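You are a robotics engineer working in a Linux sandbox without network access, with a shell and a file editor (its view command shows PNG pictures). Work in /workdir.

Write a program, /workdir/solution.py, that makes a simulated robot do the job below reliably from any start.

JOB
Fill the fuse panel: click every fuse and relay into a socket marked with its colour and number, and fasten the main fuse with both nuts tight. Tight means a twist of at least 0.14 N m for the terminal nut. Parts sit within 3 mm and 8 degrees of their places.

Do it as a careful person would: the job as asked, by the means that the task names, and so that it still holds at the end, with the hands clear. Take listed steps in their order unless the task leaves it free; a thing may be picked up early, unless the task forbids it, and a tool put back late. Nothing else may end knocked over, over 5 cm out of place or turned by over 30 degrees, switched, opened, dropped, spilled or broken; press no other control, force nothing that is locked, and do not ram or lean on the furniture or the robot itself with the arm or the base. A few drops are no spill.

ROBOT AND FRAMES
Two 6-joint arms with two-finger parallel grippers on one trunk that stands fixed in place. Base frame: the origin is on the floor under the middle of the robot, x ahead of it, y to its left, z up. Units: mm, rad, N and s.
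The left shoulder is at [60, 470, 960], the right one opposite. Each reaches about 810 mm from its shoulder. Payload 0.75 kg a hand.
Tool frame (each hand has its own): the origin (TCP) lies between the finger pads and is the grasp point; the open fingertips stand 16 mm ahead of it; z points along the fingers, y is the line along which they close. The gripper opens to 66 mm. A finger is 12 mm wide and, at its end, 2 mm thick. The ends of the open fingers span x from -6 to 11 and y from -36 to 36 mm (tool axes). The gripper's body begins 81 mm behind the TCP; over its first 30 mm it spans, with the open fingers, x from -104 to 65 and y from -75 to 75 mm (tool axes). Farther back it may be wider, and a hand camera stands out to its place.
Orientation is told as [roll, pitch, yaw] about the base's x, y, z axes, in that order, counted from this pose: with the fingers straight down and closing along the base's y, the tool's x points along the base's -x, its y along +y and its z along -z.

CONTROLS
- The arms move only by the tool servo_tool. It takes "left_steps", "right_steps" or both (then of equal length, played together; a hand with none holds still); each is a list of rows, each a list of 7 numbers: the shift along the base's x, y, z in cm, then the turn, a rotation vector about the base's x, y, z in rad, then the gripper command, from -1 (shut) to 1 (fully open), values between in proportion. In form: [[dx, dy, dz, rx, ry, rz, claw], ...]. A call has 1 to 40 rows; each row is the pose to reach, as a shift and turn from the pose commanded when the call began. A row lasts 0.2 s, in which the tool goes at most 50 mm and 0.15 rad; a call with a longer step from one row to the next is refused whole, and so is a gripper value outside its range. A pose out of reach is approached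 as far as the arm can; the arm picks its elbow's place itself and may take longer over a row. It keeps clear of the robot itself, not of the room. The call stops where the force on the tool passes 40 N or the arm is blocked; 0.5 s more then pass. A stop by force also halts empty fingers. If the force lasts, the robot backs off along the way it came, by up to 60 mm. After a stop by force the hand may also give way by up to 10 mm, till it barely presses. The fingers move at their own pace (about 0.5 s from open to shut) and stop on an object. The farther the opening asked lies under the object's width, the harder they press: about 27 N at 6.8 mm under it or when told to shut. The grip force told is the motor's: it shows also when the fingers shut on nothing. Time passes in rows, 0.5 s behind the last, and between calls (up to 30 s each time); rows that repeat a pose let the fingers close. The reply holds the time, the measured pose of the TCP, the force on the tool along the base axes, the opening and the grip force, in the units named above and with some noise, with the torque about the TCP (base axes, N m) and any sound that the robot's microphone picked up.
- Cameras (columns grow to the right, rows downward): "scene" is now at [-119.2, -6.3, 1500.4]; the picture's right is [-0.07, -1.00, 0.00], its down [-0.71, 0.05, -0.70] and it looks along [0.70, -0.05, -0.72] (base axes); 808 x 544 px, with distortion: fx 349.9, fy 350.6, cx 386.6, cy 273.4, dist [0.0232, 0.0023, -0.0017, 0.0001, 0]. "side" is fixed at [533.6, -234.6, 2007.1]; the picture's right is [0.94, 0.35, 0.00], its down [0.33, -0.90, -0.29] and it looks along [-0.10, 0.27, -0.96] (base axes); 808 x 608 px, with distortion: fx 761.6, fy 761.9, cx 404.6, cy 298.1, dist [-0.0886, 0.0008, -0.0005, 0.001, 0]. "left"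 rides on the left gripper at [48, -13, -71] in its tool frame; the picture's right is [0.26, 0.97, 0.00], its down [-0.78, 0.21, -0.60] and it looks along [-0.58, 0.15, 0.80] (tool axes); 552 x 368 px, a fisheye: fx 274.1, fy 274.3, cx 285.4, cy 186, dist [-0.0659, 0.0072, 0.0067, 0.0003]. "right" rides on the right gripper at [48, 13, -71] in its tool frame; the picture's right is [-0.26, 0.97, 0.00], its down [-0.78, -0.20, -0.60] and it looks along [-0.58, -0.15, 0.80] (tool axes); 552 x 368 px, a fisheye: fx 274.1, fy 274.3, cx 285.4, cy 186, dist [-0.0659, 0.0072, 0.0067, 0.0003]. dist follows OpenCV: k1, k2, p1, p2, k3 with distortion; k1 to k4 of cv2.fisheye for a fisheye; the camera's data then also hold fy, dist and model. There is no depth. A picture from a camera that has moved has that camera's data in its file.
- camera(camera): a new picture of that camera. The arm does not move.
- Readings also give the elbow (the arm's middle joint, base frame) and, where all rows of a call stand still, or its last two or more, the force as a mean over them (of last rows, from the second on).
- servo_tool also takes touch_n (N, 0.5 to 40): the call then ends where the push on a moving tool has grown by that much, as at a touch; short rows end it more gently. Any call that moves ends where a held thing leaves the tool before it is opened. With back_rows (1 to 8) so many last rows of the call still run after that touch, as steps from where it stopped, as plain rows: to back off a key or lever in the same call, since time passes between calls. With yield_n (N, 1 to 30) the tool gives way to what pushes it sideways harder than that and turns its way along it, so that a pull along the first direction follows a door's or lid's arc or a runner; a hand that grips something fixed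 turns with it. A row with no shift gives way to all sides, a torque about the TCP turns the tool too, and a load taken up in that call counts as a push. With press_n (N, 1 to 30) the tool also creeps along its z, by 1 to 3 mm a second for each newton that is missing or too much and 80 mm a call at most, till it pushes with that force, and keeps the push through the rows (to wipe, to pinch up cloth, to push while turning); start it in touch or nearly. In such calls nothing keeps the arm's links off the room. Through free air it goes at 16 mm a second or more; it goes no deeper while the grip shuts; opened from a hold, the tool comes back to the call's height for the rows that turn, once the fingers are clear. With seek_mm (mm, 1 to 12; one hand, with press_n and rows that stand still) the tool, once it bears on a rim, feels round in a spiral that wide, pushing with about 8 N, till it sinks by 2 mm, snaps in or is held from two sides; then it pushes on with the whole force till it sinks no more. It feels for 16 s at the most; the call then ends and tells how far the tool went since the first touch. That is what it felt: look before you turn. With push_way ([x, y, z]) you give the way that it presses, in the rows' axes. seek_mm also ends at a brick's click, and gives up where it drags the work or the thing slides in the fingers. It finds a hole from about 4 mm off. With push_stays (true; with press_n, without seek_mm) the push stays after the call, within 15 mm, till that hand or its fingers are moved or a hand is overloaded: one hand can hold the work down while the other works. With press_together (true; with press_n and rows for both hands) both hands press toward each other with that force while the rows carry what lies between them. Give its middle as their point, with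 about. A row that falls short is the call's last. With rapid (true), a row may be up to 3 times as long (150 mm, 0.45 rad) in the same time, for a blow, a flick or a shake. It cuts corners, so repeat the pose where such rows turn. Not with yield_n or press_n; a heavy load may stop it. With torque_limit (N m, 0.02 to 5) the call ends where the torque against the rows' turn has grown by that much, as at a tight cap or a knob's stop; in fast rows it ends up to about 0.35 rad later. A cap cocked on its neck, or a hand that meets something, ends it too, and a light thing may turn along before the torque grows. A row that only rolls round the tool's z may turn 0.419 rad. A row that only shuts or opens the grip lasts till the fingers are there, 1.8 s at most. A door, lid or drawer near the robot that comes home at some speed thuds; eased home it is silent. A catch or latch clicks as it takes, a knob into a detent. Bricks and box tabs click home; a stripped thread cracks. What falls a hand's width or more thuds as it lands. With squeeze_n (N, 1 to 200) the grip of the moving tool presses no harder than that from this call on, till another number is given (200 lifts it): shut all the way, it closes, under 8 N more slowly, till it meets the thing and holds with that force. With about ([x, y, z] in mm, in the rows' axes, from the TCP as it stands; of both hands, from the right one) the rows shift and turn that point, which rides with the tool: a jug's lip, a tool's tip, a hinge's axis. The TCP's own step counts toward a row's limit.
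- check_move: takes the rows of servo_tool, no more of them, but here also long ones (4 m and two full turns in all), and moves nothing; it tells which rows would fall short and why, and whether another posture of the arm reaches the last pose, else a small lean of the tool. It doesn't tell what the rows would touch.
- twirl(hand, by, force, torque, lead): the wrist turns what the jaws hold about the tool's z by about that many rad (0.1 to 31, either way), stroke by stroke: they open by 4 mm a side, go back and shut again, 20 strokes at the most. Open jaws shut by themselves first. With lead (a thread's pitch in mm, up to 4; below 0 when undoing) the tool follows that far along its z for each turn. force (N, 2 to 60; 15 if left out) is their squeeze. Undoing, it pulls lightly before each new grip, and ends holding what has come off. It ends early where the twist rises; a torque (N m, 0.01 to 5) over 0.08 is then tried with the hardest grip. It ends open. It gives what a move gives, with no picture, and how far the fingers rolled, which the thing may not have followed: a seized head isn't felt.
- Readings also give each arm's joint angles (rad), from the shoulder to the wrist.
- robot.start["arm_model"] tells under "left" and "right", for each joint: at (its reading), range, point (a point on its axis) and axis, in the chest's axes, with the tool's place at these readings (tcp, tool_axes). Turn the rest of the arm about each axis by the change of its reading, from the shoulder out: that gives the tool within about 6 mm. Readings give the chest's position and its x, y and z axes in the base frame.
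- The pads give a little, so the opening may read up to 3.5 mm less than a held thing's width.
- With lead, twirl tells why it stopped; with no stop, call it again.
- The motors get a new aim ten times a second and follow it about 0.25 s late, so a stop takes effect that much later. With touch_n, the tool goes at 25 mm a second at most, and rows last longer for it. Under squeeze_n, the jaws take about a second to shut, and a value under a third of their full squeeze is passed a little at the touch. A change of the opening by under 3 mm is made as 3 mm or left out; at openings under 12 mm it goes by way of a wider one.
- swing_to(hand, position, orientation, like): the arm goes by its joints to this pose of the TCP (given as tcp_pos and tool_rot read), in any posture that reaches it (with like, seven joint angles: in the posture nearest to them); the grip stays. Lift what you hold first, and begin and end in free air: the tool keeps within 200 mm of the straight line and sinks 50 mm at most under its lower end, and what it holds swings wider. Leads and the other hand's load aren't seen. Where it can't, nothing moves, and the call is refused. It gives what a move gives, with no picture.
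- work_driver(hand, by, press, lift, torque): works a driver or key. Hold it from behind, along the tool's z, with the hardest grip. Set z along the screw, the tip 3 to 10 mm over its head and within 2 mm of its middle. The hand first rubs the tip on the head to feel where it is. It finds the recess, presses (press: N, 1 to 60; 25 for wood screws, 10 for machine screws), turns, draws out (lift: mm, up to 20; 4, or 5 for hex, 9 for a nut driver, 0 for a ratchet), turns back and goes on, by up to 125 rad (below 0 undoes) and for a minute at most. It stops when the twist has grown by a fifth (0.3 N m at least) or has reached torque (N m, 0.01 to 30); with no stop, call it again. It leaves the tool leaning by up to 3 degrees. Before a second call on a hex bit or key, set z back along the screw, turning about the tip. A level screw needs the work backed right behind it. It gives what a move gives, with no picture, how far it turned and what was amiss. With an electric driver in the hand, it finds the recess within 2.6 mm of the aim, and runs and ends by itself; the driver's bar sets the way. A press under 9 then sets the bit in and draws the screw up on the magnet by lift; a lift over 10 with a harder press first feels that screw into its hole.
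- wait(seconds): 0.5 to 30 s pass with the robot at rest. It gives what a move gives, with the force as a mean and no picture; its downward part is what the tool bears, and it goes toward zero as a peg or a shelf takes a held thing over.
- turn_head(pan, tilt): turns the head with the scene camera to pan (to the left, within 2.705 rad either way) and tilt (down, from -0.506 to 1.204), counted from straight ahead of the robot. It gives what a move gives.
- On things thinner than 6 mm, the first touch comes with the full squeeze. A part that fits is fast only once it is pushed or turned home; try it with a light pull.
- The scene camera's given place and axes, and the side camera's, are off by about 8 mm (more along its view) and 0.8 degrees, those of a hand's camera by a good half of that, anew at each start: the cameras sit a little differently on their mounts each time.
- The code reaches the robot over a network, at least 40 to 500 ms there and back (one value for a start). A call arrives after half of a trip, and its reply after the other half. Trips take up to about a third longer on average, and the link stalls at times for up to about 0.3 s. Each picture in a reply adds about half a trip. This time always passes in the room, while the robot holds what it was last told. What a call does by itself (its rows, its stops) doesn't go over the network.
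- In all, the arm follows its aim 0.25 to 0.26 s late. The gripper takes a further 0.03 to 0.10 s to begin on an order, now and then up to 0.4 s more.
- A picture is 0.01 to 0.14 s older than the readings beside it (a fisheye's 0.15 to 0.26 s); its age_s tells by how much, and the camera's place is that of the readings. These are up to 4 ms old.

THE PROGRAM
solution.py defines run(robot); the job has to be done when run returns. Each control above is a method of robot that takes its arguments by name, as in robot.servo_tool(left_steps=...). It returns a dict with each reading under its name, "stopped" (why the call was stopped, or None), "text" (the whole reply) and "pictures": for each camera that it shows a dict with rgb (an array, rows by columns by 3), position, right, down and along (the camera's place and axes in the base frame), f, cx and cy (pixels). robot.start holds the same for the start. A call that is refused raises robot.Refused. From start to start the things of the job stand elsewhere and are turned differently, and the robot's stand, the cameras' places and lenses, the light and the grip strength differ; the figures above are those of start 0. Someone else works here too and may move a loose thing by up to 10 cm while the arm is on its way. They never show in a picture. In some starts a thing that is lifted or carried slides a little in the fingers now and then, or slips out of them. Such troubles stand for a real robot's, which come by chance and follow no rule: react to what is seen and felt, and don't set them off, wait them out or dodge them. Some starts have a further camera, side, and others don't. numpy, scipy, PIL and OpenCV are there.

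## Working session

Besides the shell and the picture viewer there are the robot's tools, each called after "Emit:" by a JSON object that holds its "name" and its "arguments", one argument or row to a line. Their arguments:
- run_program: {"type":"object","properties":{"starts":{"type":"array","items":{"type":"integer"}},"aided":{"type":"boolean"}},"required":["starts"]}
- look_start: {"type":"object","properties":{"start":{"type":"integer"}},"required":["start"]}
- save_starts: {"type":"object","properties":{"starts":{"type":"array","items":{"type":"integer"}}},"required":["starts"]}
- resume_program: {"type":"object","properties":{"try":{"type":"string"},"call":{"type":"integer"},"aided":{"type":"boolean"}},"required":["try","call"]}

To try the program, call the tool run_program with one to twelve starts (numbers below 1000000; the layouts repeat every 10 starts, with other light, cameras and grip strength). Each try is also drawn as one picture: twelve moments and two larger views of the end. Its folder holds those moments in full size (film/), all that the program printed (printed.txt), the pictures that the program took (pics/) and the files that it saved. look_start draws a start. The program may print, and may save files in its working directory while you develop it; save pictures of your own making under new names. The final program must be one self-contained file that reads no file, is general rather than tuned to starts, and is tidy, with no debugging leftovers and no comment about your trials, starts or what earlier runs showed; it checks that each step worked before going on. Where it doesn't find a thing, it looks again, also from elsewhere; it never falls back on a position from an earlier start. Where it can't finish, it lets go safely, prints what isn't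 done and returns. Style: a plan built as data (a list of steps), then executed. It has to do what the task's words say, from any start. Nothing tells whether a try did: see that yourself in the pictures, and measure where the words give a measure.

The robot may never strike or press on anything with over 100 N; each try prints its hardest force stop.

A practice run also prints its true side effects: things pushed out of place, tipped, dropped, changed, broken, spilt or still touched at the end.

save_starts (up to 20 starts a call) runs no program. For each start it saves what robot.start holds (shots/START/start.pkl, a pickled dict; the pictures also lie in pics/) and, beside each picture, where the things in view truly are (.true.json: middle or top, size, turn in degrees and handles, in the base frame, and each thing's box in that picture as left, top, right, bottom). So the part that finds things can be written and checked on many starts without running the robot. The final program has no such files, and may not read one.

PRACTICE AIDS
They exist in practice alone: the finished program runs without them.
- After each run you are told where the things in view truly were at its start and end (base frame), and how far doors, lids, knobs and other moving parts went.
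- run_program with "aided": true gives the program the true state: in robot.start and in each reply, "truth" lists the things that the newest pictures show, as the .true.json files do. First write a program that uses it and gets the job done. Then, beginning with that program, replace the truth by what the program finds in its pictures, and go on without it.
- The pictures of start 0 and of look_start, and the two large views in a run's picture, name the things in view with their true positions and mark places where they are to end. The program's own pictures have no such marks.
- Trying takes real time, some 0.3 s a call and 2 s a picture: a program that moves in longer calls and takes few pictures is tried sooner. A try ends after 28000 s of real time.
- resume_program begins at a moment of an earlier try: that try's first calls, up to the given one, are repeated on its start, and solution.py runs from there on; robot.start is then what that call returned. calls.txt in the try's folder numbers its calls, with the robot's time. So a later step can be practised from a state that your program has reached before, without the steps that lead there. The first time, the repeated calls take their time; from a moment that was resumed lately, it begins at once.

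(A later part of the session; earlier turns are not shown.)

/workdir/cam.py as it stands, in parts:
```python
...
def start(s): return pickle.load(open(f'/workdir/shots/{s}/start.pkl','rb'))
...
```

View /workdir/v/a.png

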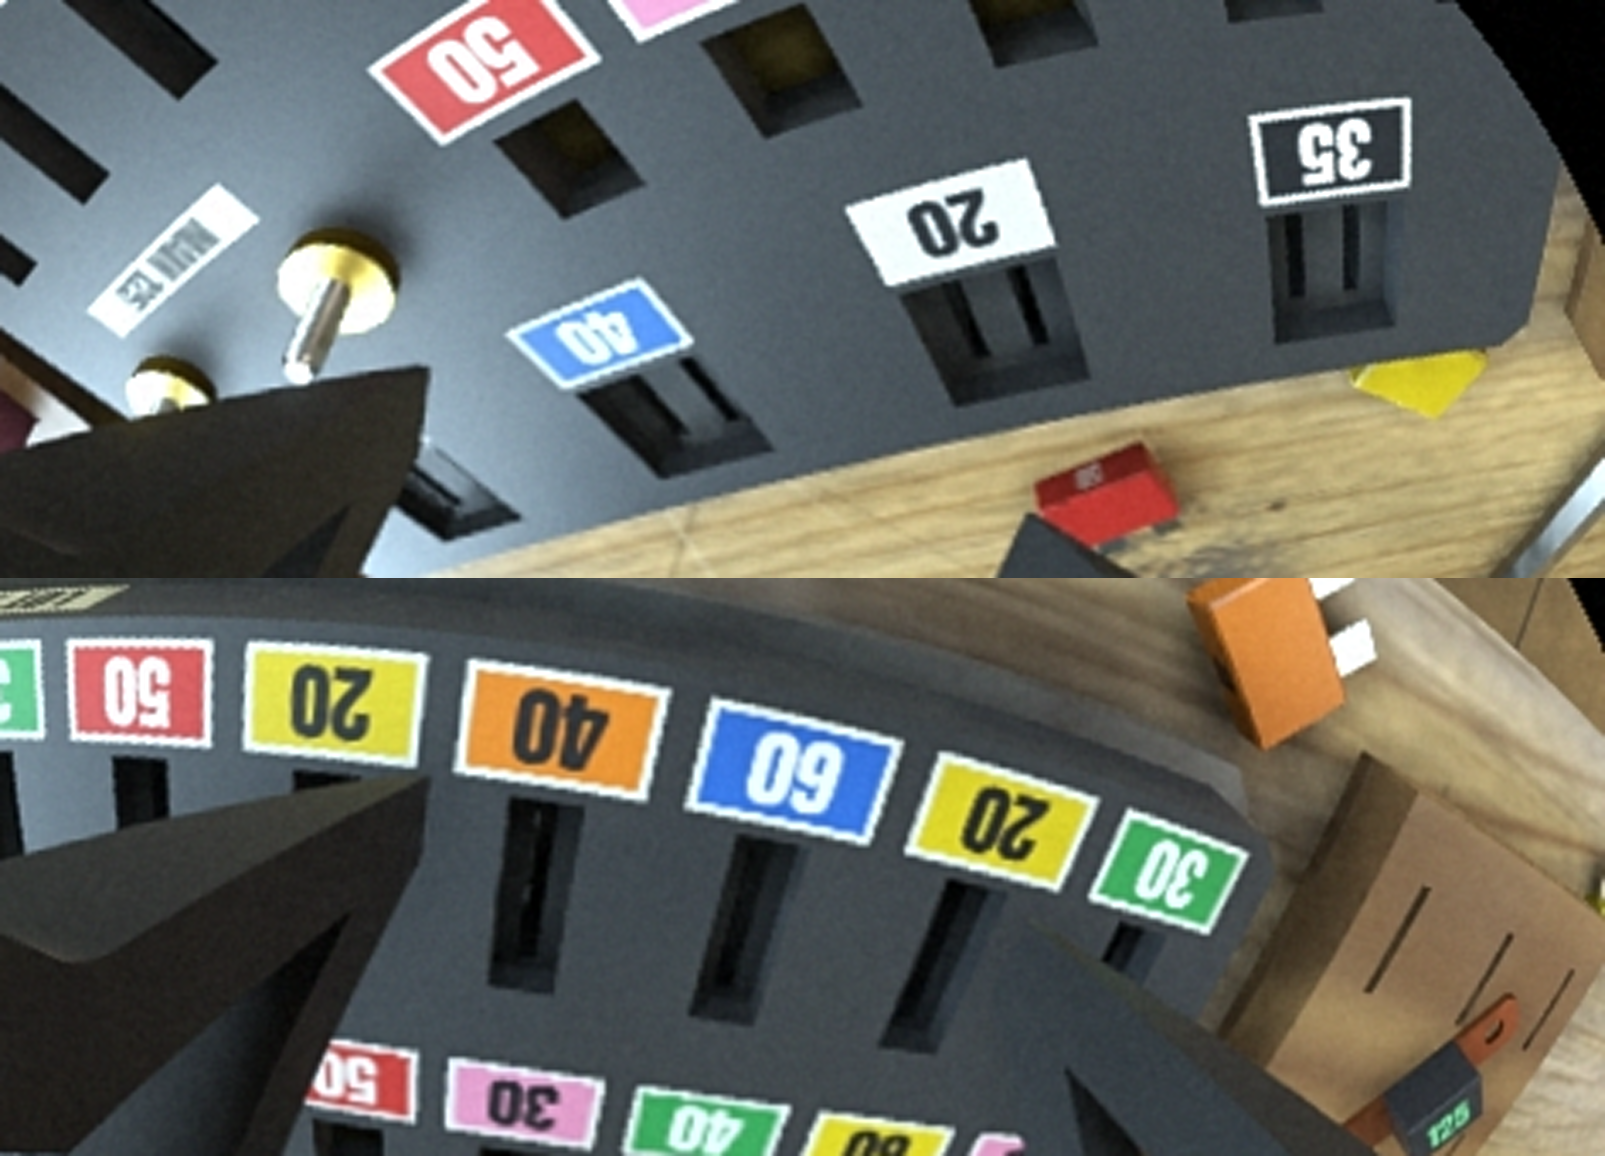

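View /workdir/v/b.png

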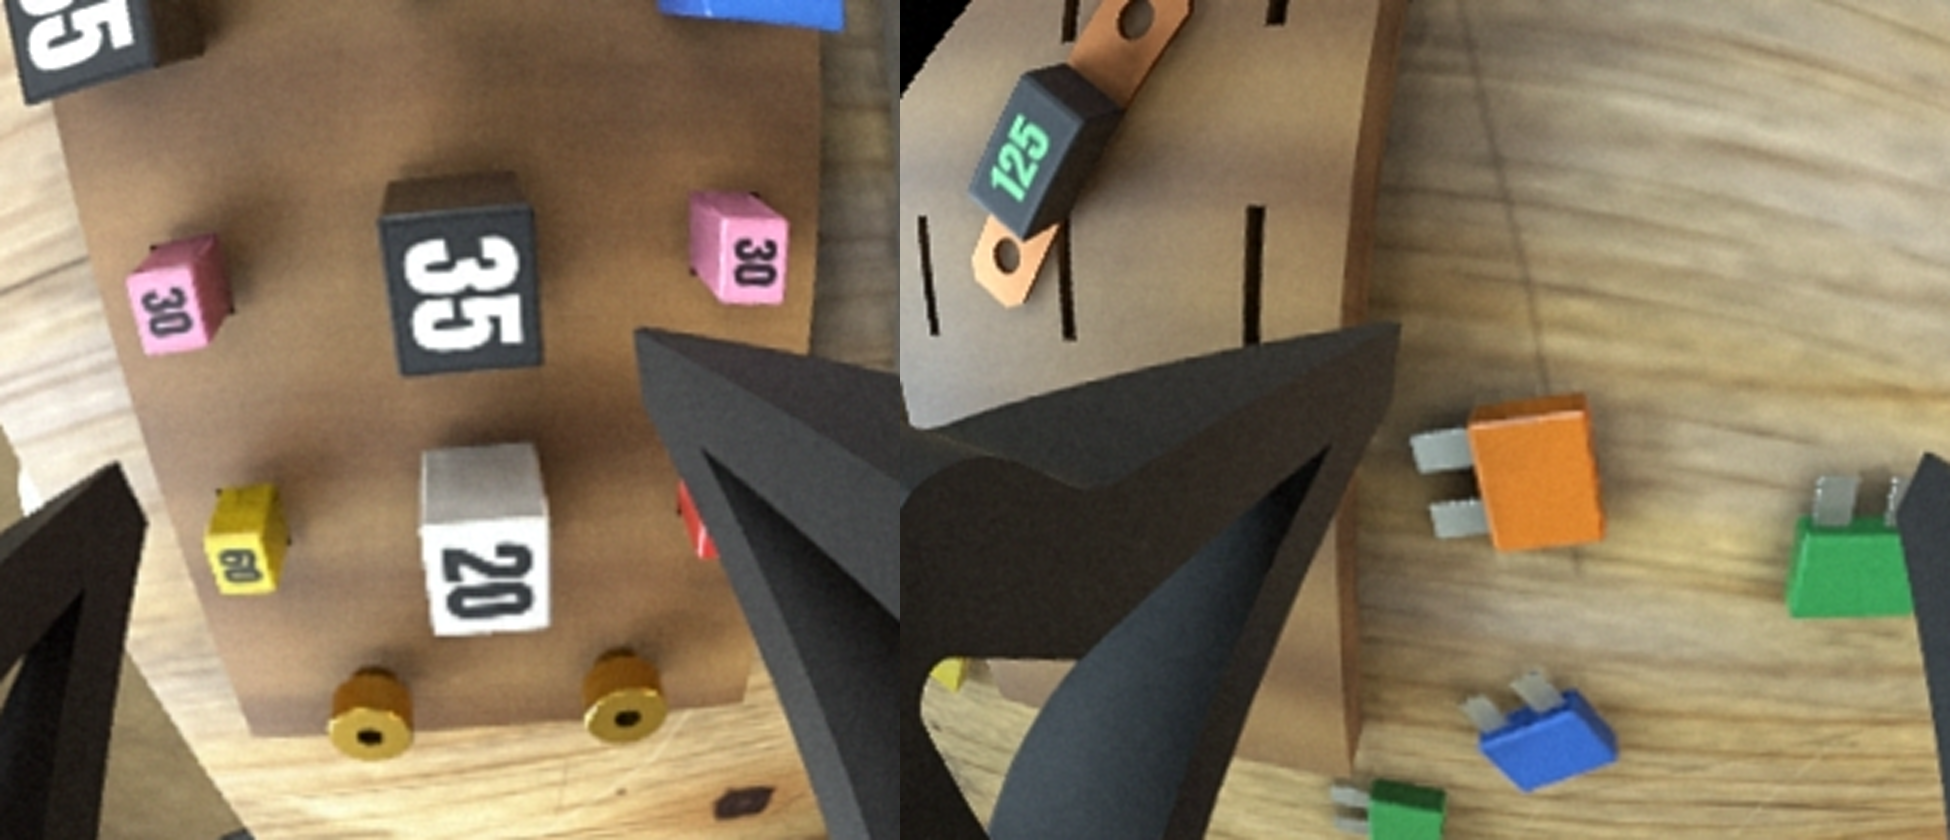

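```bash
cd /workdir; cat > geo.py <<'E'
import numpy as np, cv2, pickle, json, glob
from scipy.spatial.transform import Rotation as Rot
from scipy.optimize import least_squares
from scipy import ndimage as ndi
def pose(R=None,p=(0,0,0)):
    T=np.eye(4)
    if R is not None: T[:3,:3]=R
    T[:3,3]=p
    return T
def inv(T): return pose(T[:3,:3].T,-T[:3,:3].T@T[:3,3])
def rot(v): return cv2.Rodrigues(np.asarray(v,float))[0]
def rv(R): return Rot.from_matrix(R[:3,:3]).as_rotvec()
def app(T,P): return np.asarray(P,float)@T[:3,:3].T+T[:3,3]
def tw(x): return pose(rot(x[3:6]),x[:3])
def untw(T): return np.r_[T[:3,3],rv(T)]
DOWN=np.diag([-1.,1,-1])
def tcp(r,h): return pose(Rot.from_euler('xyz',r[h+'_tool_rot']).as_matrix()@DOWN,r[h+'_tcp_pos'])
class View:
    def __init__(s,p):
        s.p=p; s.rgb=p['rgb']; s.img=p['rgb'].astype(np.float32)
        R=np.array([p['right'],p['down'],p['along']],float).T
        u,_,v=np.linalg.svd(R); s.T=pose(u@v,p['position'])
        s.f=np.array([p['f'],p['fy']]); s.c=np.array([p['cx'],p['cy']]); s.k=np.array(p['dist'],float); s.fish=p['model']=='fisheye'
    def px(s,P):
        x,y,z=P[...,0],P[...,1],P[...,2];k=s.k
        if s.fish:
            r=np.hypot(x,y)+1e-9; th=np.arctan2(r,z); t2=th*th
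            g=th*(1+t2*(k[0]+t2*(k[1]+t2*(k[2]+t2*k[3]))))/r
            u,v=g*x,g*y
        else:
            x=x/z;y=y/z;r2=x*x+y*y;g=1+r2*(k[0]+r2*(k[1]+r2*k[4]))
            u=x*g+2*k[2]*x*y+k[3]*(r2+2*x*x); v=y*g+k[2]*(r2+2*y*y)+2*k[3]*x*y
        return np.stack([u,v],-1)*s.f+s.c
    def ray(s,uv):
        uv=np.asarray(uv,float); K=np.array([[s.f[0],0,s.c[0]],[0,s.f[1],s.c[1]],[0,0,1]])
        q=uv.reshape(-1,1,2)
        n=cv2.fisheye.undistortPoints(q,K,s.k) if s.fish else cv2.undistortPoints(q,K,s.k)
        d=np.c_[n[:,0],np.ones(len(n))]; d/=np.linalg.norm(d,axis=1)[:,None]
        return d.reshape(uv.shape[:-1]+(3,))
    def ortho(s,Tco,x0,x1,y0,y1,z,k):
        X,Y=np.meshgrid(np.arange(x1,x0,-1/k),np.arange(y1,y0,-1/k),indexing='ij')
        uv=s.px(app(Tco,np.stack([X,Y,np.full_like(X,z)],-1))).astype(np.float32)
        return cv2.remap(s.rgb,uv[...,0],uv[...,1],cv2.INTER_CUBIC)
def load(path):
    p=json.load(open(path+'.json')); p['rgb']=cv2.imread(path+'.png')[...,::-1].copy(); return View(p)
def save(n,im): cv2.imwrite(f'/workdir/v/{n}.png',np.ascontiguousarray(im[...,::-1]) if im.ndim==3 else im)
def grid(ims,n):
    ims=list(ims); h=max(i.shape[0] for i in ims); w=max(i.shape[1] for i in ims)
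    ims=[np.pad(i,((0,h-i.shape[0]),(0,w-i.shape[1]),(0,0))) for i in ims]
    while len(ims)%n: ims.append(ims[0]*0)
    return np.vstack([np.hstack(ims[i:i+n]) for i in range(0,len(ims),n)])
E
cat > pan.py <<'E'
from geo import *
# label rectangles: cx, cy, sx, sy
lab=[[-72,105.3-29.1*i,16,25] for i in range(8)]+[[-11.4,108.3-29.1*i,16,25] for i in range(5)]+[[37,85.5-54.4*i,16,25] for i in range(4)]+[[-14,-74,9,45]]
lab=np.array(lab,float)
def samples(lab):
    P=[];N=[]
    t=np.linspace(-.38,.38,6)
    for cx,cy,sx,sy in lab:
        for s in(-1,1):
            P+=[[cx+s*sx/2,cy+a*sy,0] for a in t]; N+=[[s,0,0]]*6
            P+=[[cx+a*sx,cy+s*sy/2,0] for a in t]; N+=[[0,s,0]]*6
    return np.array(P),np.array(N,float)
def edges(v,T,P,N,w):
    a=v.px(app(T,P)); t=v.px(app(T,P+np.cross(N,[0,0,1])*.1))-a; o=v.px(app(T,P+N*.1))-a
    n=np.c_[t[:,1],-t[:,0]]; n/=np.linalg.norm(n,axis=1)[:,None]; n*=np.sign((n*o).sum(1))[:,None]
    s=np.arange(-w-1,w+1.01,.5); q=(a[:,None]+n[:,None]*s[None,:,None]).astype(np.float32)
    g=cv2.remap(cv2.GaussianBlur(v.img.mean(2),(0,0),.6),q[...,0],q[...,1],cv2.INTER_CUBIC,borderValue=np.nan)
    d=g[:,:-2]-g[:,2:]; ok=np.isfinite(d).all(1); d=np.nan_to_num(d)
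    i=d[:,1:-1].argmax(1)+1; r=np.arange(len(i)); m=d[r,i]
    den=d[r,i-1]-2*m+d[r,i+1]; off=np.where(den<-1e-3,.5*(d[r,i-1]-d[r,i+1])/np.minimum(den,-1e-3),0)
    return a+n*(s[1:-1][i]+.5*np.clip(off,-1,1))[:,None],n,ok&(m>35)
def refine(v,T,ws=(5,3,2,2)):
    P,N=samples(lab)
    for w in ws:
        e,n,ok=edges(v,T,P,N,w)
        f=lambda x:((v.px(app(T@tw(x),P[ok]))-e[ok])*n[ok]).sum(1)
        r=least_squares(f,np.zeros(6),loss='cauchy',f_scale=w/4); T=T@tw(r.x)
    return T,ok.sum(),np.median(abs(r.fun))
def pnp(v,T,ids,uv):
    P=np.c_[lab[ids,:2],np.zeros(len(ids))]
    r=least_squares(lambda x:np.r_[(v.px(app(T@tw(x),P))-uv).ravel(),x[:3]/30,x[3:]/.1],np.zeros(6)); return T@tw(r.x)
if __name__=='__main__':
    man={'007_left':([0,3,7,8,13],[(258,79),(146,69),(46,71),(248,152),(216,191)]),
     '010_left':([0,3,6,8,13],[(261,96),(121,83),(36,83),(250,180),(214,223)]),
     '012_left':([0,3,7,8,12,13],[(388,132),(242,103),(75,91),(358,208),(194,186),(308,246)]),
     '014_left':([0,3,7,11,13],[(424,137),(245,95),(41,83),(233,205),(320,267)]),
     '052_left':([7,12,10,13,15,16],[(138,44),(378,58),(494,38),(536,101),(373,129),(290,149)]),
     '054_left':([12,13,14,15,17],[(222,18),(471,45),(360,66),(257,98),(131,77)]),
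     '057_left':([12,13,14,15,17],[(222,18),(473,44),(361,66),(258,97),(131,76)]),
     '059_left':([0,2,5],[(132,71),(78,73),(15,78)]),
     '066_right':([7,5],[(467,72),(521,74)]),
    }
    Tp=pose(None,(524,87,828)); V=[];Ts=[]
    for k,(ids,uv) in man.items():
        v=load('runs/003_start0/pics/'+k); T=pnp(v,inv(v.T)@Tp,ids,np.array(uv,float)); T,n,e=refine(v,T); print(k,n,round(e,2),untw(v.T@T).round(3)); V.append(v);Ts.append(T)
    V=V[:7];Ts=Ts[:7]
    for it in range(4):
        P,N=samples(lab); E=[edges(v,T,P,N,2) for v,T in zip(V,Ts)]; l0=lab.copy()
        def f(x):
            l=l0+x[:72].reshape(18,4); P,_=samples(l); out=[x[:72]*.02,(l[[0,7],:2]-[[-72,101.5+3.8],[-72,-101.5+3.8]]).ravel()*30]
            for j,(v,T,(e,n,ok)) in enumerate(zip(V,Ts,E)): out.append(((v.px(app(T@tw(x[72+6*j:78+6*j]),P[ok]))-e[ok])*n[ok]).sum(1))
            return np.concatenate(out)
        r=least_squares(f,np.zeros(72+6*len(V)),loss='cauchy',f_scale=.4,max_nfev=15); lab[:]=l0+r.x[:72].reshape(18,4)
        Ts=[T@tw(r.x[72+6*j:78+6*j]) for j,T in enumerate(Ts)]; print(np.median(abs(r.fun)))
    print(lab.round(2))
    for v,T in zip(V,Ts): print(untw(v.T@T).round(3))
    pickle.dump((lab,dict(zip(man,Ts))),open('pan.pkl','wb'))
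    save('a',grid([V[i].ortho(Ts[i],-95,95,-135,135,0,3) for i in (2,3,4,5)],2))
E
python3 -c "import numpy as np; np.set_printoptions(suppress=True); exec(open('pan.py').read())"
```

```text
007_left 286 0.24 [524.565  81.275 830.439  -0.039   0.028   0.039]
010_left 254 0.3 [527.224  83.842 830.486  -0.041   0.024   0.044]
012_left 371 0.36 [522.951  84.85  827.143  -0.032   0.038   0.039]
014_left 363 0.44 [524.446  85.326 827.836  -0.03    0.039   0.041]
052_left 233 0.33 [524.695  87.312 824.978  -0.036   0.045   0.039]
054_left 146 0.29 [527.013  84.554 829.172  -0.04    0.041   0.039]
057_left 158 0.31 [526.901  84.609 829.037  -0.041   0.041   0.039]
059_left 193 0.2 [531.012  81.229 836.545  -0.038   0.014   0.048]
066_right 136 0.14 [529.516  77.844 827.023   0.025   0.043  -0.025]
0.1102458994326935
0.10969622928527717
0.10765577418617839
0.10828879583037226
[[-72.   105.3   15.37  24.42]
 [-72.    76.32  15.28  24.3 ]
 [-71.99  47.34  15.28  24.3 ]
 [-71.99  18.34  15.3   24.27]
 [-72.   -10.71  15.27  24.28]
 [-71.97 -39.69  15.33  24.37]
 [-72.01 -68.7   15.26  24.41]
 [-72.   -97.7   15.23  24.44]
 [-11.23 107.59  15.53  24.42]
 [-11.23  78.69  15.53  24.4 ]
 [-11.17  49.69  15.4   24.3 ]
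 [-11.2   20.72  15.24  24.2 ]
 [-11.19  -8.27  15.24  24.2 ]
 [ 36.18  84.59  15.56  24.48]
 [ 36.16  30.65  15.28  24.22]
 [ 36.18 -23.29  15.63  24.44]
 [ 36.7  -77.36  17.25  24.94]
 [-14.67 -73.21   9.33  44.33]]
[524.094  81.91  831.742  -0.036   0.03    0.042]
[526.663  84.532 831.27   -0.035   0.029   0.048]
[522.561  85.067 828.015  -0.031   0.036   0.043]
[524.056  85.549 828.55   -0.032   0.036   0.044]
[524.33   87.205 825.819  -0.033   0.044   0.045]
[527.036  84.975 830.047  -0.038   0.038   0.044]
[526.877  85.069 829.961  -0.039   0.038   0.044]
```

View /workdir/v/a.png

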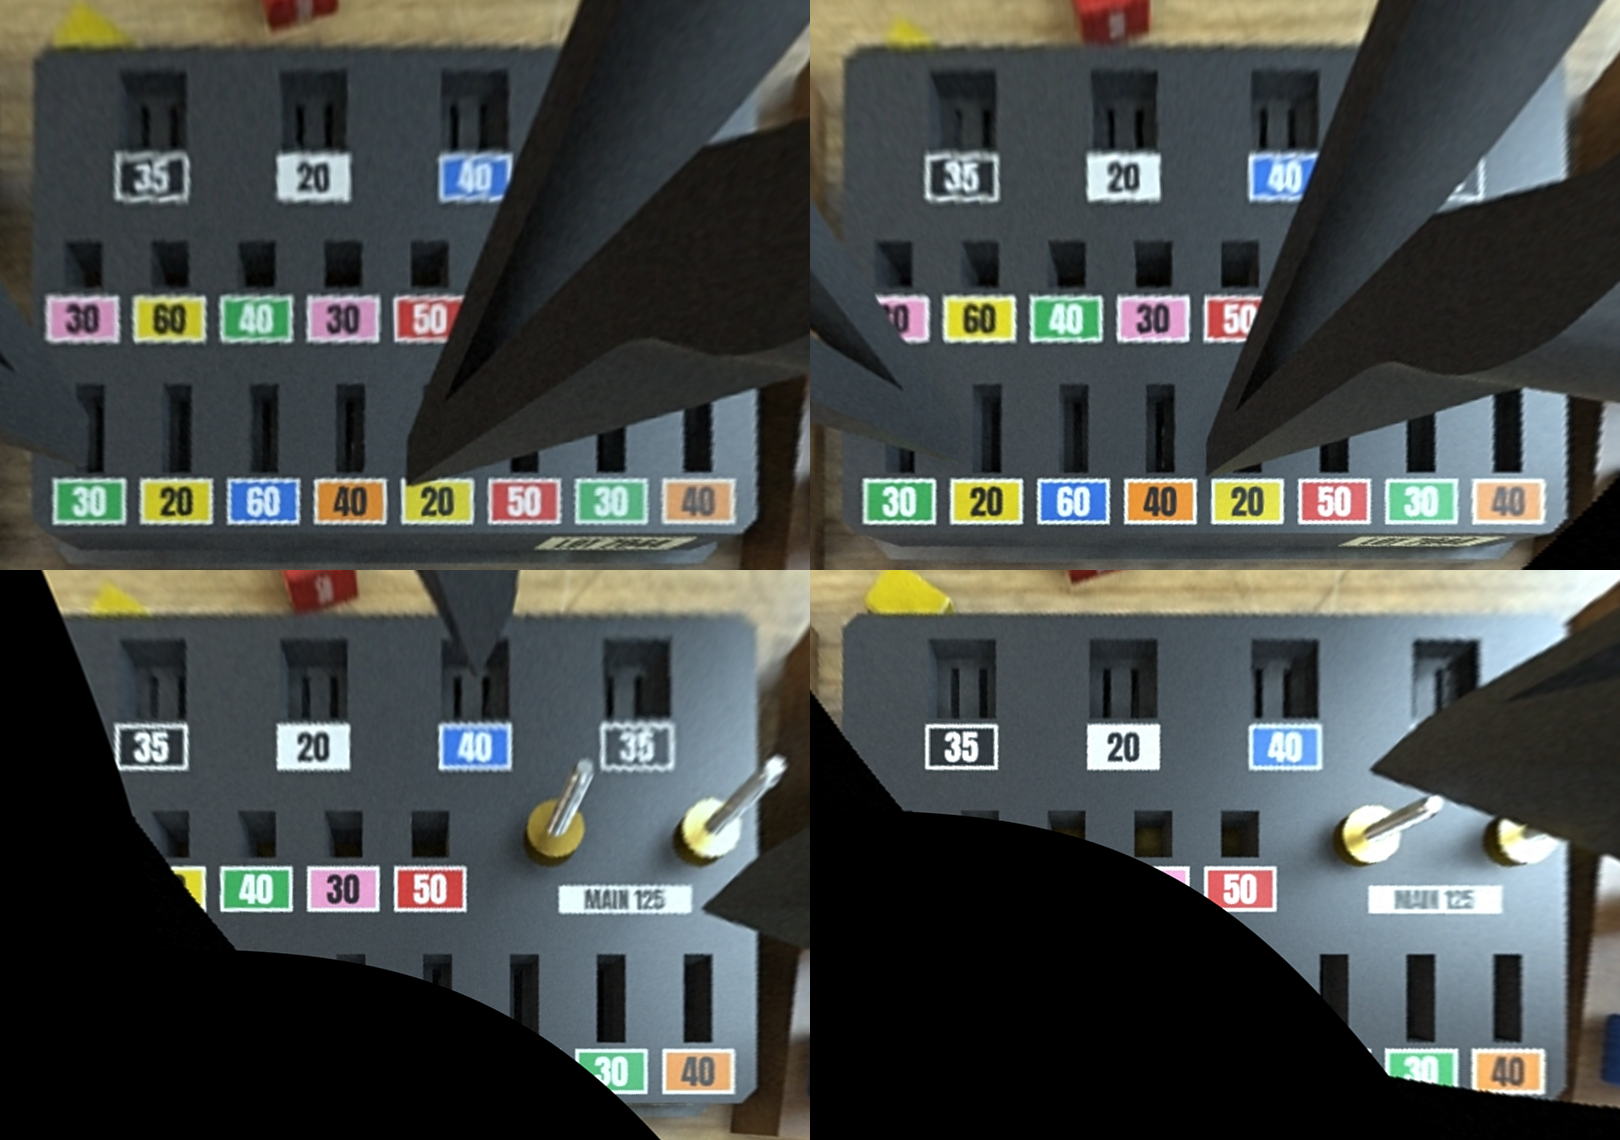

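```bash
cd /workdir; cat > kin.py <<'E'
from geo import *
np.set_printoptions(suppress=True,linewidth=180)
J6=[0,1,3,4,5,6]
class Kin:
    def __init__(s,m,chest=(0,0,960)):
        s.q0=np.array(m['at'])[J6]; s.pt=np.array(m['point'])[J6]+chest; s.ax=np.array(m['axis'])[J6]; s.ax/=np.linalg.norm(s.ax,axis=1)[:,None]
        u,_,v=np.linalg.svd(np.array(m['tool_axes']).T); s.T0=pose(u@v,np.array(m['tcp'])+chest); s.rng=np.array(m['range'])[J6]
    def fk(s,q):
        T=np.eye(4);A=[];P=[]
        for a,p,d in zip(s.ax,s.pt,q-s.q0):
            A.append(T[:3,:3]@a);P.append(app(T,p)); R=rot(a*d); T=T@pose(R,p-R@p)
        T=T@s.T0; A=np.array(A)
        return T,np.vstack([np.cross(A,T[:3,3]-np.array(P)).T,A.T])
    def ik(s,T,q):
        q=np.array(q,float)
        for i in range(30):
            F,J=s.fk(q); e=np.r_[T[:3,3]-F[:3,3],rv(T[:3,:3]@F[:3,:3].T)]
            if abs(e[:3]).max()<1e-3 and abs(e[3:]).max()<1e-6: break
            d=np.linalg.solve(J,e); q+=d*min(1,.3/abs(d).max())
        return q
E
python3 - <<'E'
import sys; sys.path.insert(0,'/workdir')
from kin import *
st=pickle.load(open('/workdir/shots/0/start.pkl','rb'))
K=Kin(st['arm_model']['left'])
log=[r for r in pickle.load(open('/workdir/runs/003_start0/log.pkl','rb')) if 't' in r]
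import re
cm=[[float(x) for x in re.search(r'\[(.*?)\]',l).group(1).split()] for l in open('/workdir/runs/003_start0/printed.txt') if l.startswith('go')]
for r,c in list(zip(log,cm))[:32]:
    q=np.array(r['left_joint angles'])[J6]; T=tcp(r,'left'); F,J=K.fk(q)
    qm=K.ik(T,q); qc=K.ik(pose(DOWN,c),q)
    tau=(J*np.array([1e-3]*3+[1]*3)[:,None]).T@np.r_[r['left_mean force'],r['left_moment']]
    print(c,'fk',(F[:3,3]-T[:3,3]).round(1),'dq',((qc-qm)*1e3).round(1),'tau',(-tau).round(2))
E
```

```text
[450.0, 200.0, 950.0] fk [-0.2 -0.5  0.3] dq [  2.4   8.4 -23.1   2.5   9.4   3.9] tau [ 0.04 -0.97 -3.26  0.04 -2.12  0.06]
[450.0, 200.0, 900.0] fk [-0.3 -0.1  0.1] dq [ 2.2 12.6 -6.3  1.6  4.7  3.6] tau [0.13 1.4  1.23 0.08 0.23 0.11]
[450.0, 120.0, 900.0] fk [-0.5 -0.3 -0.5] dq [  0.6  12.7 -35.2   5.4  17.9   3.4] tau [ 0.02 -1.07 -3.36  0.01 -2.31  0.09]
[470.0, 120.0, 870.0] fk [-0.  -0.1 -0.3] dq [ -5.7   8.8 -31.8   4.3  14.1  -9.8] tau [ 0.   -1.5  -3.93 -0.08 -2.82 -0.11]
[471.0, 120.0, 870.0] fk [-0.1 -0.3  0.6] dq [ -6.6   8.4 -27.6   4.1  13.1  -9.6] tau [-0.3  -1.33 -3.79 -0.25 -2.69 -0.13]
[472.0, 120.0, 870.0] fk [-0.1 -0.4  0.3] dq [ -7.5  10.2 -31.6   4.1  15.3 -10.5] tau [-0.19 -1.49 -3.91 -0.19 -2.71 -0.15]
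[473.0, 120.0, 870.0] fk [-0.6 -0.2 -0.3] dq [ -8.4  11.7 -35.1   4.1  17.3 -11.4] tau [-0.35 -1.55 -4.02 -0.23 -2.8  -0.09]
[474.0, 120.0, 870.0] fk [-0.2 -0.6  0.4] dq [ -7.    8.6 -28.7   5.7  12.7 -10.4] tau [-0.18 -1.51 -4.03 -0.15 -2.86 -0.14]
[475.0, 120.0, 870.0] fk [-0.2 -0.9  0.2] dq [ -7.7  10.9 -34.    5.7  15.7 -11.1] tau [-0.23 -1.2  -3.68 -0.18 -2.72 -0.12]
[474.0, 120.0, 870.0] fk [-0.1 -0.4  0.2] dq [ -6.2   6.7 -26.1   4.1  13.4  -9.1] tau [-0.1  -0.53 -2.21 -0.15 -1.78 -0.11]
[473.0, 120.0, 870.0] fk [-0.4 -0.3  0.3] dq [ -5.2   3.4 -20.3   5.5  12.4  -8.5] tau [-0.15  0.42 -0.31 -0.17 -0.52 -0.1 ]
[472.0, 120.0, 870.0] fk [0.4 0.1 0.4] dq [ -3.5   0.5 -15.4   5.2  13.1  -6.8] tau [ 0.    0.77  0.82 -0.05  0.31 -0.06]
[471.0, 120.0, 870.0] fk [ 0.4 -0.   0.5] dq [ -2.2  -3.8 -16.7   5.7  13.1  -5.6] tau [-0.21  1.39  2.62 -0.09  1.62 -0.02]
[470.0, 120.0, 870.0] fk [0.5 0.1 0.8] dq [ -1.5  -6.8 -20.1   5.9  16.7  -4.9] tau [ 0.07  0.86  2.63 -0.02  1.94 -0.01]
[470.0, 121.0, 870.0] fk [0.2 0.3 0.2] dq [ -2.8  -8.9 -16.2   5.9  14.9  -6.3] tau [-0.03  0.39  1.7  -0.03  1.35  0.02]
[470.0, 122.0, 870.0] fk [0.2 0.5 0.1] dq [ -4.5 -11.6 -13.1   6.   13.   -8. ] tau [ 0.07  0.63  2.64 -0.03  2.   -0.08]
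[470.0, 123.0, 870.0] fk [ 0.6 -0.   0.1] dq [ -5.2 -12.2 -15.    4.7  14.1  -8.3] tau [-0.34  0.91  3.47 -0.23  2.6  -0.11]
[470.0, 124.0, 870.0] fk [0.6 0.2 0.8] dq [ -5.1 -16.3 -12.    4.9  12.4  -8.3] tau [-0.27  0.89  3.45 -0.16  2.64 -0.12]
[470.0, 123.0, 870.0] fk [0.4 0.3 0.4] dq [ -3.5 -12.7 -18.3   5.1  13.7  -6.8] tau [-0.35 -0.62  0.88 -0.16  1.12 -0.01]
[470.0, 122.0, 870.0] fk [0.3 0.3 0.2] dq [ -2.   -9.  -24.5   4.9  17.5  -5.2] tau [ 0.07 -0.58  0.71 -0.02  0.96 -0.05]
[470.0, 121.0, 870.0] fk [0.3 0.1 0.2] dq [ -0.4  -6.2 -28.5   5.1  17.4  -3.7] tau [ 0.09 -1.35 -1.21  0.   -0.38 -0.  ]
[470.0, 120.0, 870.0] fk [ 0.2  0.3 -0.1] dq [  0.9  -2.3 -34.7   5.1  19.7  -2.3] tau [ 0.04 -1.97 -2.52 -0.   -1.25  0.01]
[470.0, 120.0, 871.0] fk [ 0.1  0.5 -0.3] dq [  0.8  -3.4 -35.5   5.1  21.5  -2.5] tau [-0.06 -1.55 -1.88  0.   -0.87  0.07]
[470.0, 120.0, 872.0] fk [0.4 0.4 0.4] dq [  0.2  -5.  -34.7   6.   18.8  -3.2] tau [-0.05 -1.82 -2.13 -0.03 -0.96  0.03]
[470.0, 120.0, 873.0] fk [-0.2 -0.4  0.3] dq [  0.   -5.4 -34.8   6.   19.4  -3.4] tau [-0.01 -1.97 -2.48  0.01 -1.19  0.07]
[470.0, 120.0, 874.0] fk [-0.1 -0.4 -0. ] dq [  0.1  -6.9 -32.5   5.5  16.4  -3.1] tau [ 0.21 -2.11 -2.56  0.12 -1.23  0.09]
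[470.0, 120.0, 876.0] fk [-0.  -0.3  0.1] dq [  0.4  -8.5 -33.6   4.1  17.6  -2.5] tau [ 0.15 -1.99 -2.18  0.09 -0.93  0.08]
[470.0, 120.0, 878.0] fk [-0.  -0.3 -0.1] dq [ -0.1  -8.8 -32.3   5.5  18.1  -3.2] tau [ 0.12 -1.96 -2.3   0.04 -1.04  0.04]
[470.0, 120.0, 876.0] fk [-0.5 -0.  -0.4] dq [ -0.1  -7.2 -27.3   5.8  16.5  -3.4] tau [ 0.16 -0.63  0.35  0.08  0.6   0.02]
[470.0, 120.0, 874.0] fk [-0.5  0.1 -0.5] dq [  0.1  -6.9 -20.6   4.9  11.6  -3. ] tau [ 0.14 -0.17  0.63  0.07  0.6   0.05]
[470.0, 120.0, 872.0] fk [-0.2  0.1 -0.9] dq [ -0.6  -2.2 -21.4   5.8  14.8  -4. ] tau [0.27 0.34 0.86 0.14 0.55 0.03]
[470.0, 120.0, 870.0] fk [-0.1 -0.1  0.6] dq [ -0.3  -2.7 -14.9   5.5  13.1  -3.6] tau [-0.16  1.33  2.54 -0.08  1.6   0.01]
```

```bash
cd /workdir; cat > exp_head.py <<'E'
import time
E
cat > mk.sh <<'E'
#!/bin/bash
# usage: mk.sh files... -> solution.py
cat "$@" | grep -v '^from \(geo\|kin\|base\) import' > /workdir/solution.py
E
chmod +x mk.sh
cat > e2.py <<'E'
def run(robot):
    log=[]; st=robot.start
    K={h:Kin(st['arm_model'][h]) for h in('left','right')}
    cmd={h:tcp(st,h) for h in K}; last={h:st for h in K}
    def row(h,T,g): return list((T[:3,3]-cmd[h][:3,3])/10)+list(rv(T[:3,:3]@cmd[h][:3,:3].T))+[g]
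    def play(h,Ts,g=1,tag='',**k):
        r=robot.servo_tool(**{h+'_steps':[row(h,T,g) for T in Ts]},**k); cmd[h]=Ts[-1]; last[h]=r
        log.append(dict(tag=tag,h=h,Ts=Ts,r=r)); return r
    def go(h,p,R,g=1,hold=2,tag=''):
        dp=np.array(p)-cmd[h][:3,3]; dr=rv(R@cmd[h][:3,:3].T)
        n=int(max(1,np.ceil(np.linalg.norm(dp)/30),np.ceil(np.linalg.norm(dr)/0.12)))
        r=play(h,[pose(rot(dr*min(1,i/n))@cmd[h][:3,:3],cmd[h][:3,3]+dp*min(1,i/n)) for i in range(1,n+1+hold)],g,tag)
        print('go',h,np.round(p,1),'->',r[h+'_tcp_pos'],r[h+'_tool_rot'],r['stopped']); return r
    def pic(c,tag=''):
        r=robot.camera(camera=c); log.append(dict(tag=tag,pic=r['pictures'][c],c=c,r=last.get(c))); return r
    E=lambda s,a:Rot.from_euler(s,a).as_matrix()@DOWN
    go('left',(470,560,900),DOWN)
    for g in (1,.5,0,-.5,-1,1): go('left',(470,560,900),DOWN,g,hold=4); pic('left','fing')
    go('right',(450,-150,1007),DOWN)
    go('left',(400,110,1000),DOWN)
    go('right',(400,-70,1000),E('yz',[-.9,np.pi/2])); pic('right','body')
    go('left',(400,110,1000),E('z',-np.pi/2)); pic('right','body')
    go('left',(400,110,1000),E('z',-np.pi/2),-1,hold=4); pic('right','body')
    go('left',(400,110,1000),E('z',np.pi/2)); pic('right','body')
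    go('left',(400,110,960),DOWN); pic('right','body')
    go('right',(400,-300,1000),DOWN)
    rng=np.random.default_rng(0)
    for p,R in [((480,100,900),E('yz',[-.75,-np.pi/2])),((550,120,900),E('y',-.6))]:
        r=go('left',p,R); pic('left','pan')
        q0=K['left'].ik(cmd['left'],np.array(r['left_joint angles'])[J6]); q=q0.copy()
        for i in range(45):
            s=[.004,.01,.02][i%3]
            q=q0+np.clip(q-q0+rng.normal(size=6)*s,-.035,.035)
            play('left',[K['left'].fk(q)[0]]*[1,3][(i//3)%2],tag='fr')
            if i%15==14:
                pic('left','pan')
                r=robot.wait(seconds=5); log.append(dict(tag='fr',h='left',Ts=[cmd['left']],r=r))
    pickle.dump(log,open('log.pkl','wb'))
E
./mk.sh geo.py kin.py e2.py
```

```text
(no output)
```

Emit:
{"name": "run_program", "arguments": {
  "starts": [0,14]
}}

```text
start 0: the program ran to its end; ended at 208 s after 132 calls; force stops 0; side effects: none; picture: runs/004_start0/film.png
truly, at the start (base frame, mm): main fuse middle [488.0, 298.0, 826.0], turned 145.0 degrees; green blade fuse middle [676.0, 359.0, 804.0], turned 88.0 degrees; yellow blade fuse middle [423.0, 370.0, 804.0], turned -26.0 degrees; blue blade fuse middle [625.0, 398.0, 804.0], turned 40.0 degrees; orange blade fuse middle [415.0, 210.0, 804.0], turned -42.0 degrees; yellow blade fuse middle [636.0, 201.0, 804.0], turned -175.0 degrees; red blade fuse middle [680.0, 122.0, 804.0], turned -163.0 degrees; green blade fuse middle [556.0, 459.0, 804.0], turned 11.0 degrees; orange blade fuse middle [553.0, 384.0, 804.0], turned 107.0 degrees; pink cartridge fuse middle [514.0, -87.0, 819.0], turned -97.0 degrees; yellow cartridge fuse middle [556.0, -189.0, 819.0], turned -97.0 degrees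; green cartridge fuse middle [455.0, -129.0, 819.0], turned -97.0 degrees; pink cartridge fuse middle [503.0, -183.0, 819.0], turned -97.0 degrees; red cartridge fuse middle [567.0, -94.0, 819.0], turned -97.0 degrees; black relay middle [449.0, -176.0, 825.0], turned -97.0 degrees; white relay middle [562.0, -141.0, 825.0], turned -97.0 degrees
truly, at the end (base frame, mm): main fuse middle [488.0, 298.0, 826.0], turned 145.0 degrees; green blade fuse middle [676.0, 359.0, 804.0], turned 88.0 degrees; yellow blade fuse middle [423.0, 370.0, 804.0], turned -26.0 degrees; blue blade fuse middle [625.0, 398.0, 804.0], turned 40.0 degrees; orange blade fuse middle [415.0, 210.0, 804.0], turned -42.0 degrees; yellow blade fuse middle [636.0, 201.0, 804.0], turned -175.0 degrees; red blade fuse middle [680.0, 122.0, 804.0], turned -163.0 degrees; green blade fuse middle [556.0, 459.0, 804.0], turned 11.0 degrees; orange blade fuse middle [553.0, 384.0, 804.0], turned 107.0 degrees; pink cartridge fuse middle [514.0, -87.0, 819.0], turned -97.0 degrees; yellow cartridge fuse middle [556.0, -189.0, 819.0], turned -97.0 degrees; green cartridge fuse middle [455.0, -129.0, 819.0], turned -97.0 degrees; pink cartridge fuse middle [503.0, -183.0, 819.0], turned -97.0 degrees; red cartridge fuse middle [567.0, -94.0, 819.0], turned -97.0 degrees; black relay middle [449.0, -176.0, 825.0], turned -97.0 degrees; white relay middle [562.0, -141.0, 825.0], turned -97.0 degrees
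go left [470 560 900] -> [467.2, 556.5, 898.0] [-0.014, 0.007, 0.0] None
go left [470 560 900] -> [467.7, 556.6, 898.1] [-0.014, 0.005, 0.0] None
go left [470 560 900] -> [469.0, 556.9, 898.2] [-0.012, 0.0, 0.0] None
go left [470 560 900] -> [469.0, 557.3, 898.2] [-0.01, 0.0, 0.0] None
go left [470 560 900] -> [468.7, 556.5, 898.3] [-0.014, 0.003, 0.0] None
go left [470 560 900] -> [468.7, 557.0, 898.4] [-0.012, 0.004, 0.0] None
go left [470 560 900] -> [470.1, 557.8, 898.3] [-0.009, -0.003, -0.002] None
go right [ 450 -150 1007] -> [449.1, -152.6, 1004.3] [-0.023, 0.009, 0.003] None
go left [ 400  110 1000] -> [399.9, 112.2, 996.2] [0.011, -0.002, -0.002] None
go right [ 400  -70 1000] -> [398.8, -70.0, 1001.3] [0.009, -0.908, 1.56] None
go left [ 400  110 1000] -> [397.3, 110.1, 997.3] [-0.025, 0.0, -1.565] None
go left [ 400  110 1000] -> [397.9, 109.7, 997.7] [-0.024, 0.0, -1.571] None
go left [ 400  110 1000] -> [400.6, 112.1, 996.9] [0.011, -0.037, 1.564] None
go left [400 110 960] -> [400.1, 109.7, 951.1] [0.014, 0.004, 0.004] None
go right [ 400 -300 1000] -> [397.9, -300.5, 1000.8] [-0.018, 0.004, 0.01] None
go left [480 100 900] -> [476.7, 101.8, 895.2] [-0.045, -0.751, -1.545] None
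go left [550 120 900] -> [547.9, 124.0, 893.8] [0.016, -0.595, -0.012] None

start 14: the program ran to its end; ended at 179 s after 132 calls; force stops 0; side effects: none; picture: runs/004_start14/film.png
truly, at the start (base frame, mm): main fuse middle [568.0, 294.0, 826.0], turned 160.0 degrees; green blade fuse middle [609.0, 225.0, 804.0], turned -152.0 degrees; yellow blade fuse middle [627.0, 367.0, 804.0], turned -180.0 degrees; blue blade fuse middle [478.0, 451.0, 804.0], turned 49.0 degrees; orange blade fuse middle [591.0, 465.0, 804.0], turned -88.0 degrees; yellow blade fuse middle [607.0, 166.0, 804.0], turned 9.0 degrees; red blade fuse middle [426.0, 494.0, 804.0], turned 102.0 degrees; green blade fuse middle [360.0, 240.0, 804.0], turned 92.0 degrees; orange blade fuse middle [358.0, 400.0, 804.0], turned 75.0 degrees; pink cartridge fuse middle [474.0, -42.0, 819.0], turned -98.0 degrees; yellow cartridge fuse middle [514.0, -145.0, 819.0], turned -98.0 degrees; green cartridge fuse middle [413.0, -82.0, 819.0], turned -98.0 degrees; pink cartridge fuse middle [460.0, -137.0, 819.0], turned -98.0 degrees; red cartridge fuse middle [527.0, -50.0, 819.0], turned -98.0 degrees; black relay middle [407.0, -130.0, 825.0], turned -98.0 degrees; white relay middle [520.0, -97.0, 825.0], turned -98.0 degrees
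truly, at the end (base frame, mm): main fuse middle [568.0, 294.0, 826.0], turned 160.0 degrees; green blade fuse middle [609.0, 225.0, 804.0], turned -152.0 degrees; yellow blade fuse middle [627.0, 367.0, 804.0], turned -180.0 degrees; blue blade fuse middle [478.0, 451.0, 804.0], turned 49.0 degrees; orange blade fuse middle [591.0, 465.0, 804.0], turned -88.0 degrees; yellow blade fuse middle [607.0, 166.0, 804.0], turned 9.0 degrees; red blade fuse middle [426.0, 494.0, 804.0], turned 102.0 degrees; green blade fuse middle [360.0, 240.0, 804.0], turned 92.0 degrees; orange blade fuse middle [358.0, 400.0, 804.0], turned 75.0 degrees; pink cartridge fuse middle [474.0, -42.0, 819.0], turned -98.0 degrees; yellow cartridge fuse middle [514.0, -145.0, 819.0], turned -98.0 degrees; green cartridge fuse middle [413.0, -82.0, 819.0], turned -98.0 degrees; pink cartridge fuse middle [460.0, -137.0, 819.0], turned -98.0 degrees; red cartridge fuse middle [527.0, -50.0, 819.0], turned -98.0 degrees; black relay middle [407.0, -130.0, 825.0], turned -98.0 degrees; white relay middle [520.0, -97.0, 825.0], turned -98.0 degrees
go left [470 560 900] -> [465.3, 556.1, 899.6] [-0.004, 0.002, 0.002] None
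go left [470 560 900] -> [465.4, 556.2, 899.6] [-0.004, 0.002, 0.002] None
go left [470 560 900] -> [465.3, 556.4, 899.1] [-0.005, 0.003, 0.002] None
go left [470 560 900] -> [466.8, 556.7, 899.3] [-0.001, -0.003, 0.002] None
go left [470 560 900] -> [466.7, 556.8, 899.1] [-0.001, -0.003, 0.002] None
go left [470 560 900] -> [466.5, 556.8, 899.0] [-0.001, -0.002, 0.002] None
go left [470 560 900] -> [466.4, 557.0, 898.9] [-0.001, -0.002, 0.002] None
go right [ 450 -150 1007] -> [452.7, -154.5, 1004.4] [-0.019, 0.002, 0.002] None
go left [ 400  110 1000] -> [398.6, 111.6, 997.2] [0.014, -0.002, -0.004] None
go right [ 400  -70 1000] -> [398.5, -68.6, 1000.2] [0.002, -0.908, 1.569] None
go left [ 400  110 1000] -> [396.8, 109.4, 995.3] [-0.016, 0.0, -1.571] None
go left [ 400  110 1000] -> [396.9, 109.0, 995.3] [-0.016, -0.002, -1.571] None
go left [ 400  110 1000] -> [398.3, 113.3, 996.7] [0.014, -0.038, 1.571] None
go left [400 110 960] -> [399.4, 112.0, 952.7] [0.019, -0.002, 0.003] None
go right [ 400 -300 1000] -> [397.9, -302.8, 998.6] [-0.019, 0.003, 0.009] None
go left [480 100 900] -> [472.7, 101.3, 895.4] [-0.03, -0.749, -1.553] None
go left [550 120 900] -> [547.1, 125.9, 893.4] [0.023, -0.597, -0.014] None
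```

```bash
cd /workdir; ls -la --time-style=full-iso runs/004_start0/pics runs/004_start14/pics | grep -E "png" | awk '{print $7,$9}' | sed -n '1p;5p;22p;23p;27p;44p'; python3 - <<'E'
from kin import *
L=pickle.load(open('runs/004_start0/log.pkl','rb'))
f=[l['pic']['rgb'] for l in L if l['tag']=='fing']; b=[l['pic']['rgb'] for l in L if l['tag']=='body']
L=pickle.load(open('runs/004_start14/log.pkl','rb'))
f2=[l['pic']['rgb'] for l in L if l['tag']=='fing']
save('a',grid(f[:5]+f2[:1]+b,3))
print([l['r']['left_opening'] for l in L if l['tag']=='fing'])
E
```

```text
00:00:00.000000000 000_left.png
00:00:00.000000000 003_left.png
00:00:00.000000000 138_left.png
00:00:00.000000000 157_left.png
00:00:00.000000000 000_side.png
00:00:00.000000000 117_left.png
[66.0, 50.1, 33.0, 17.1, 0.0, 66.0]
```

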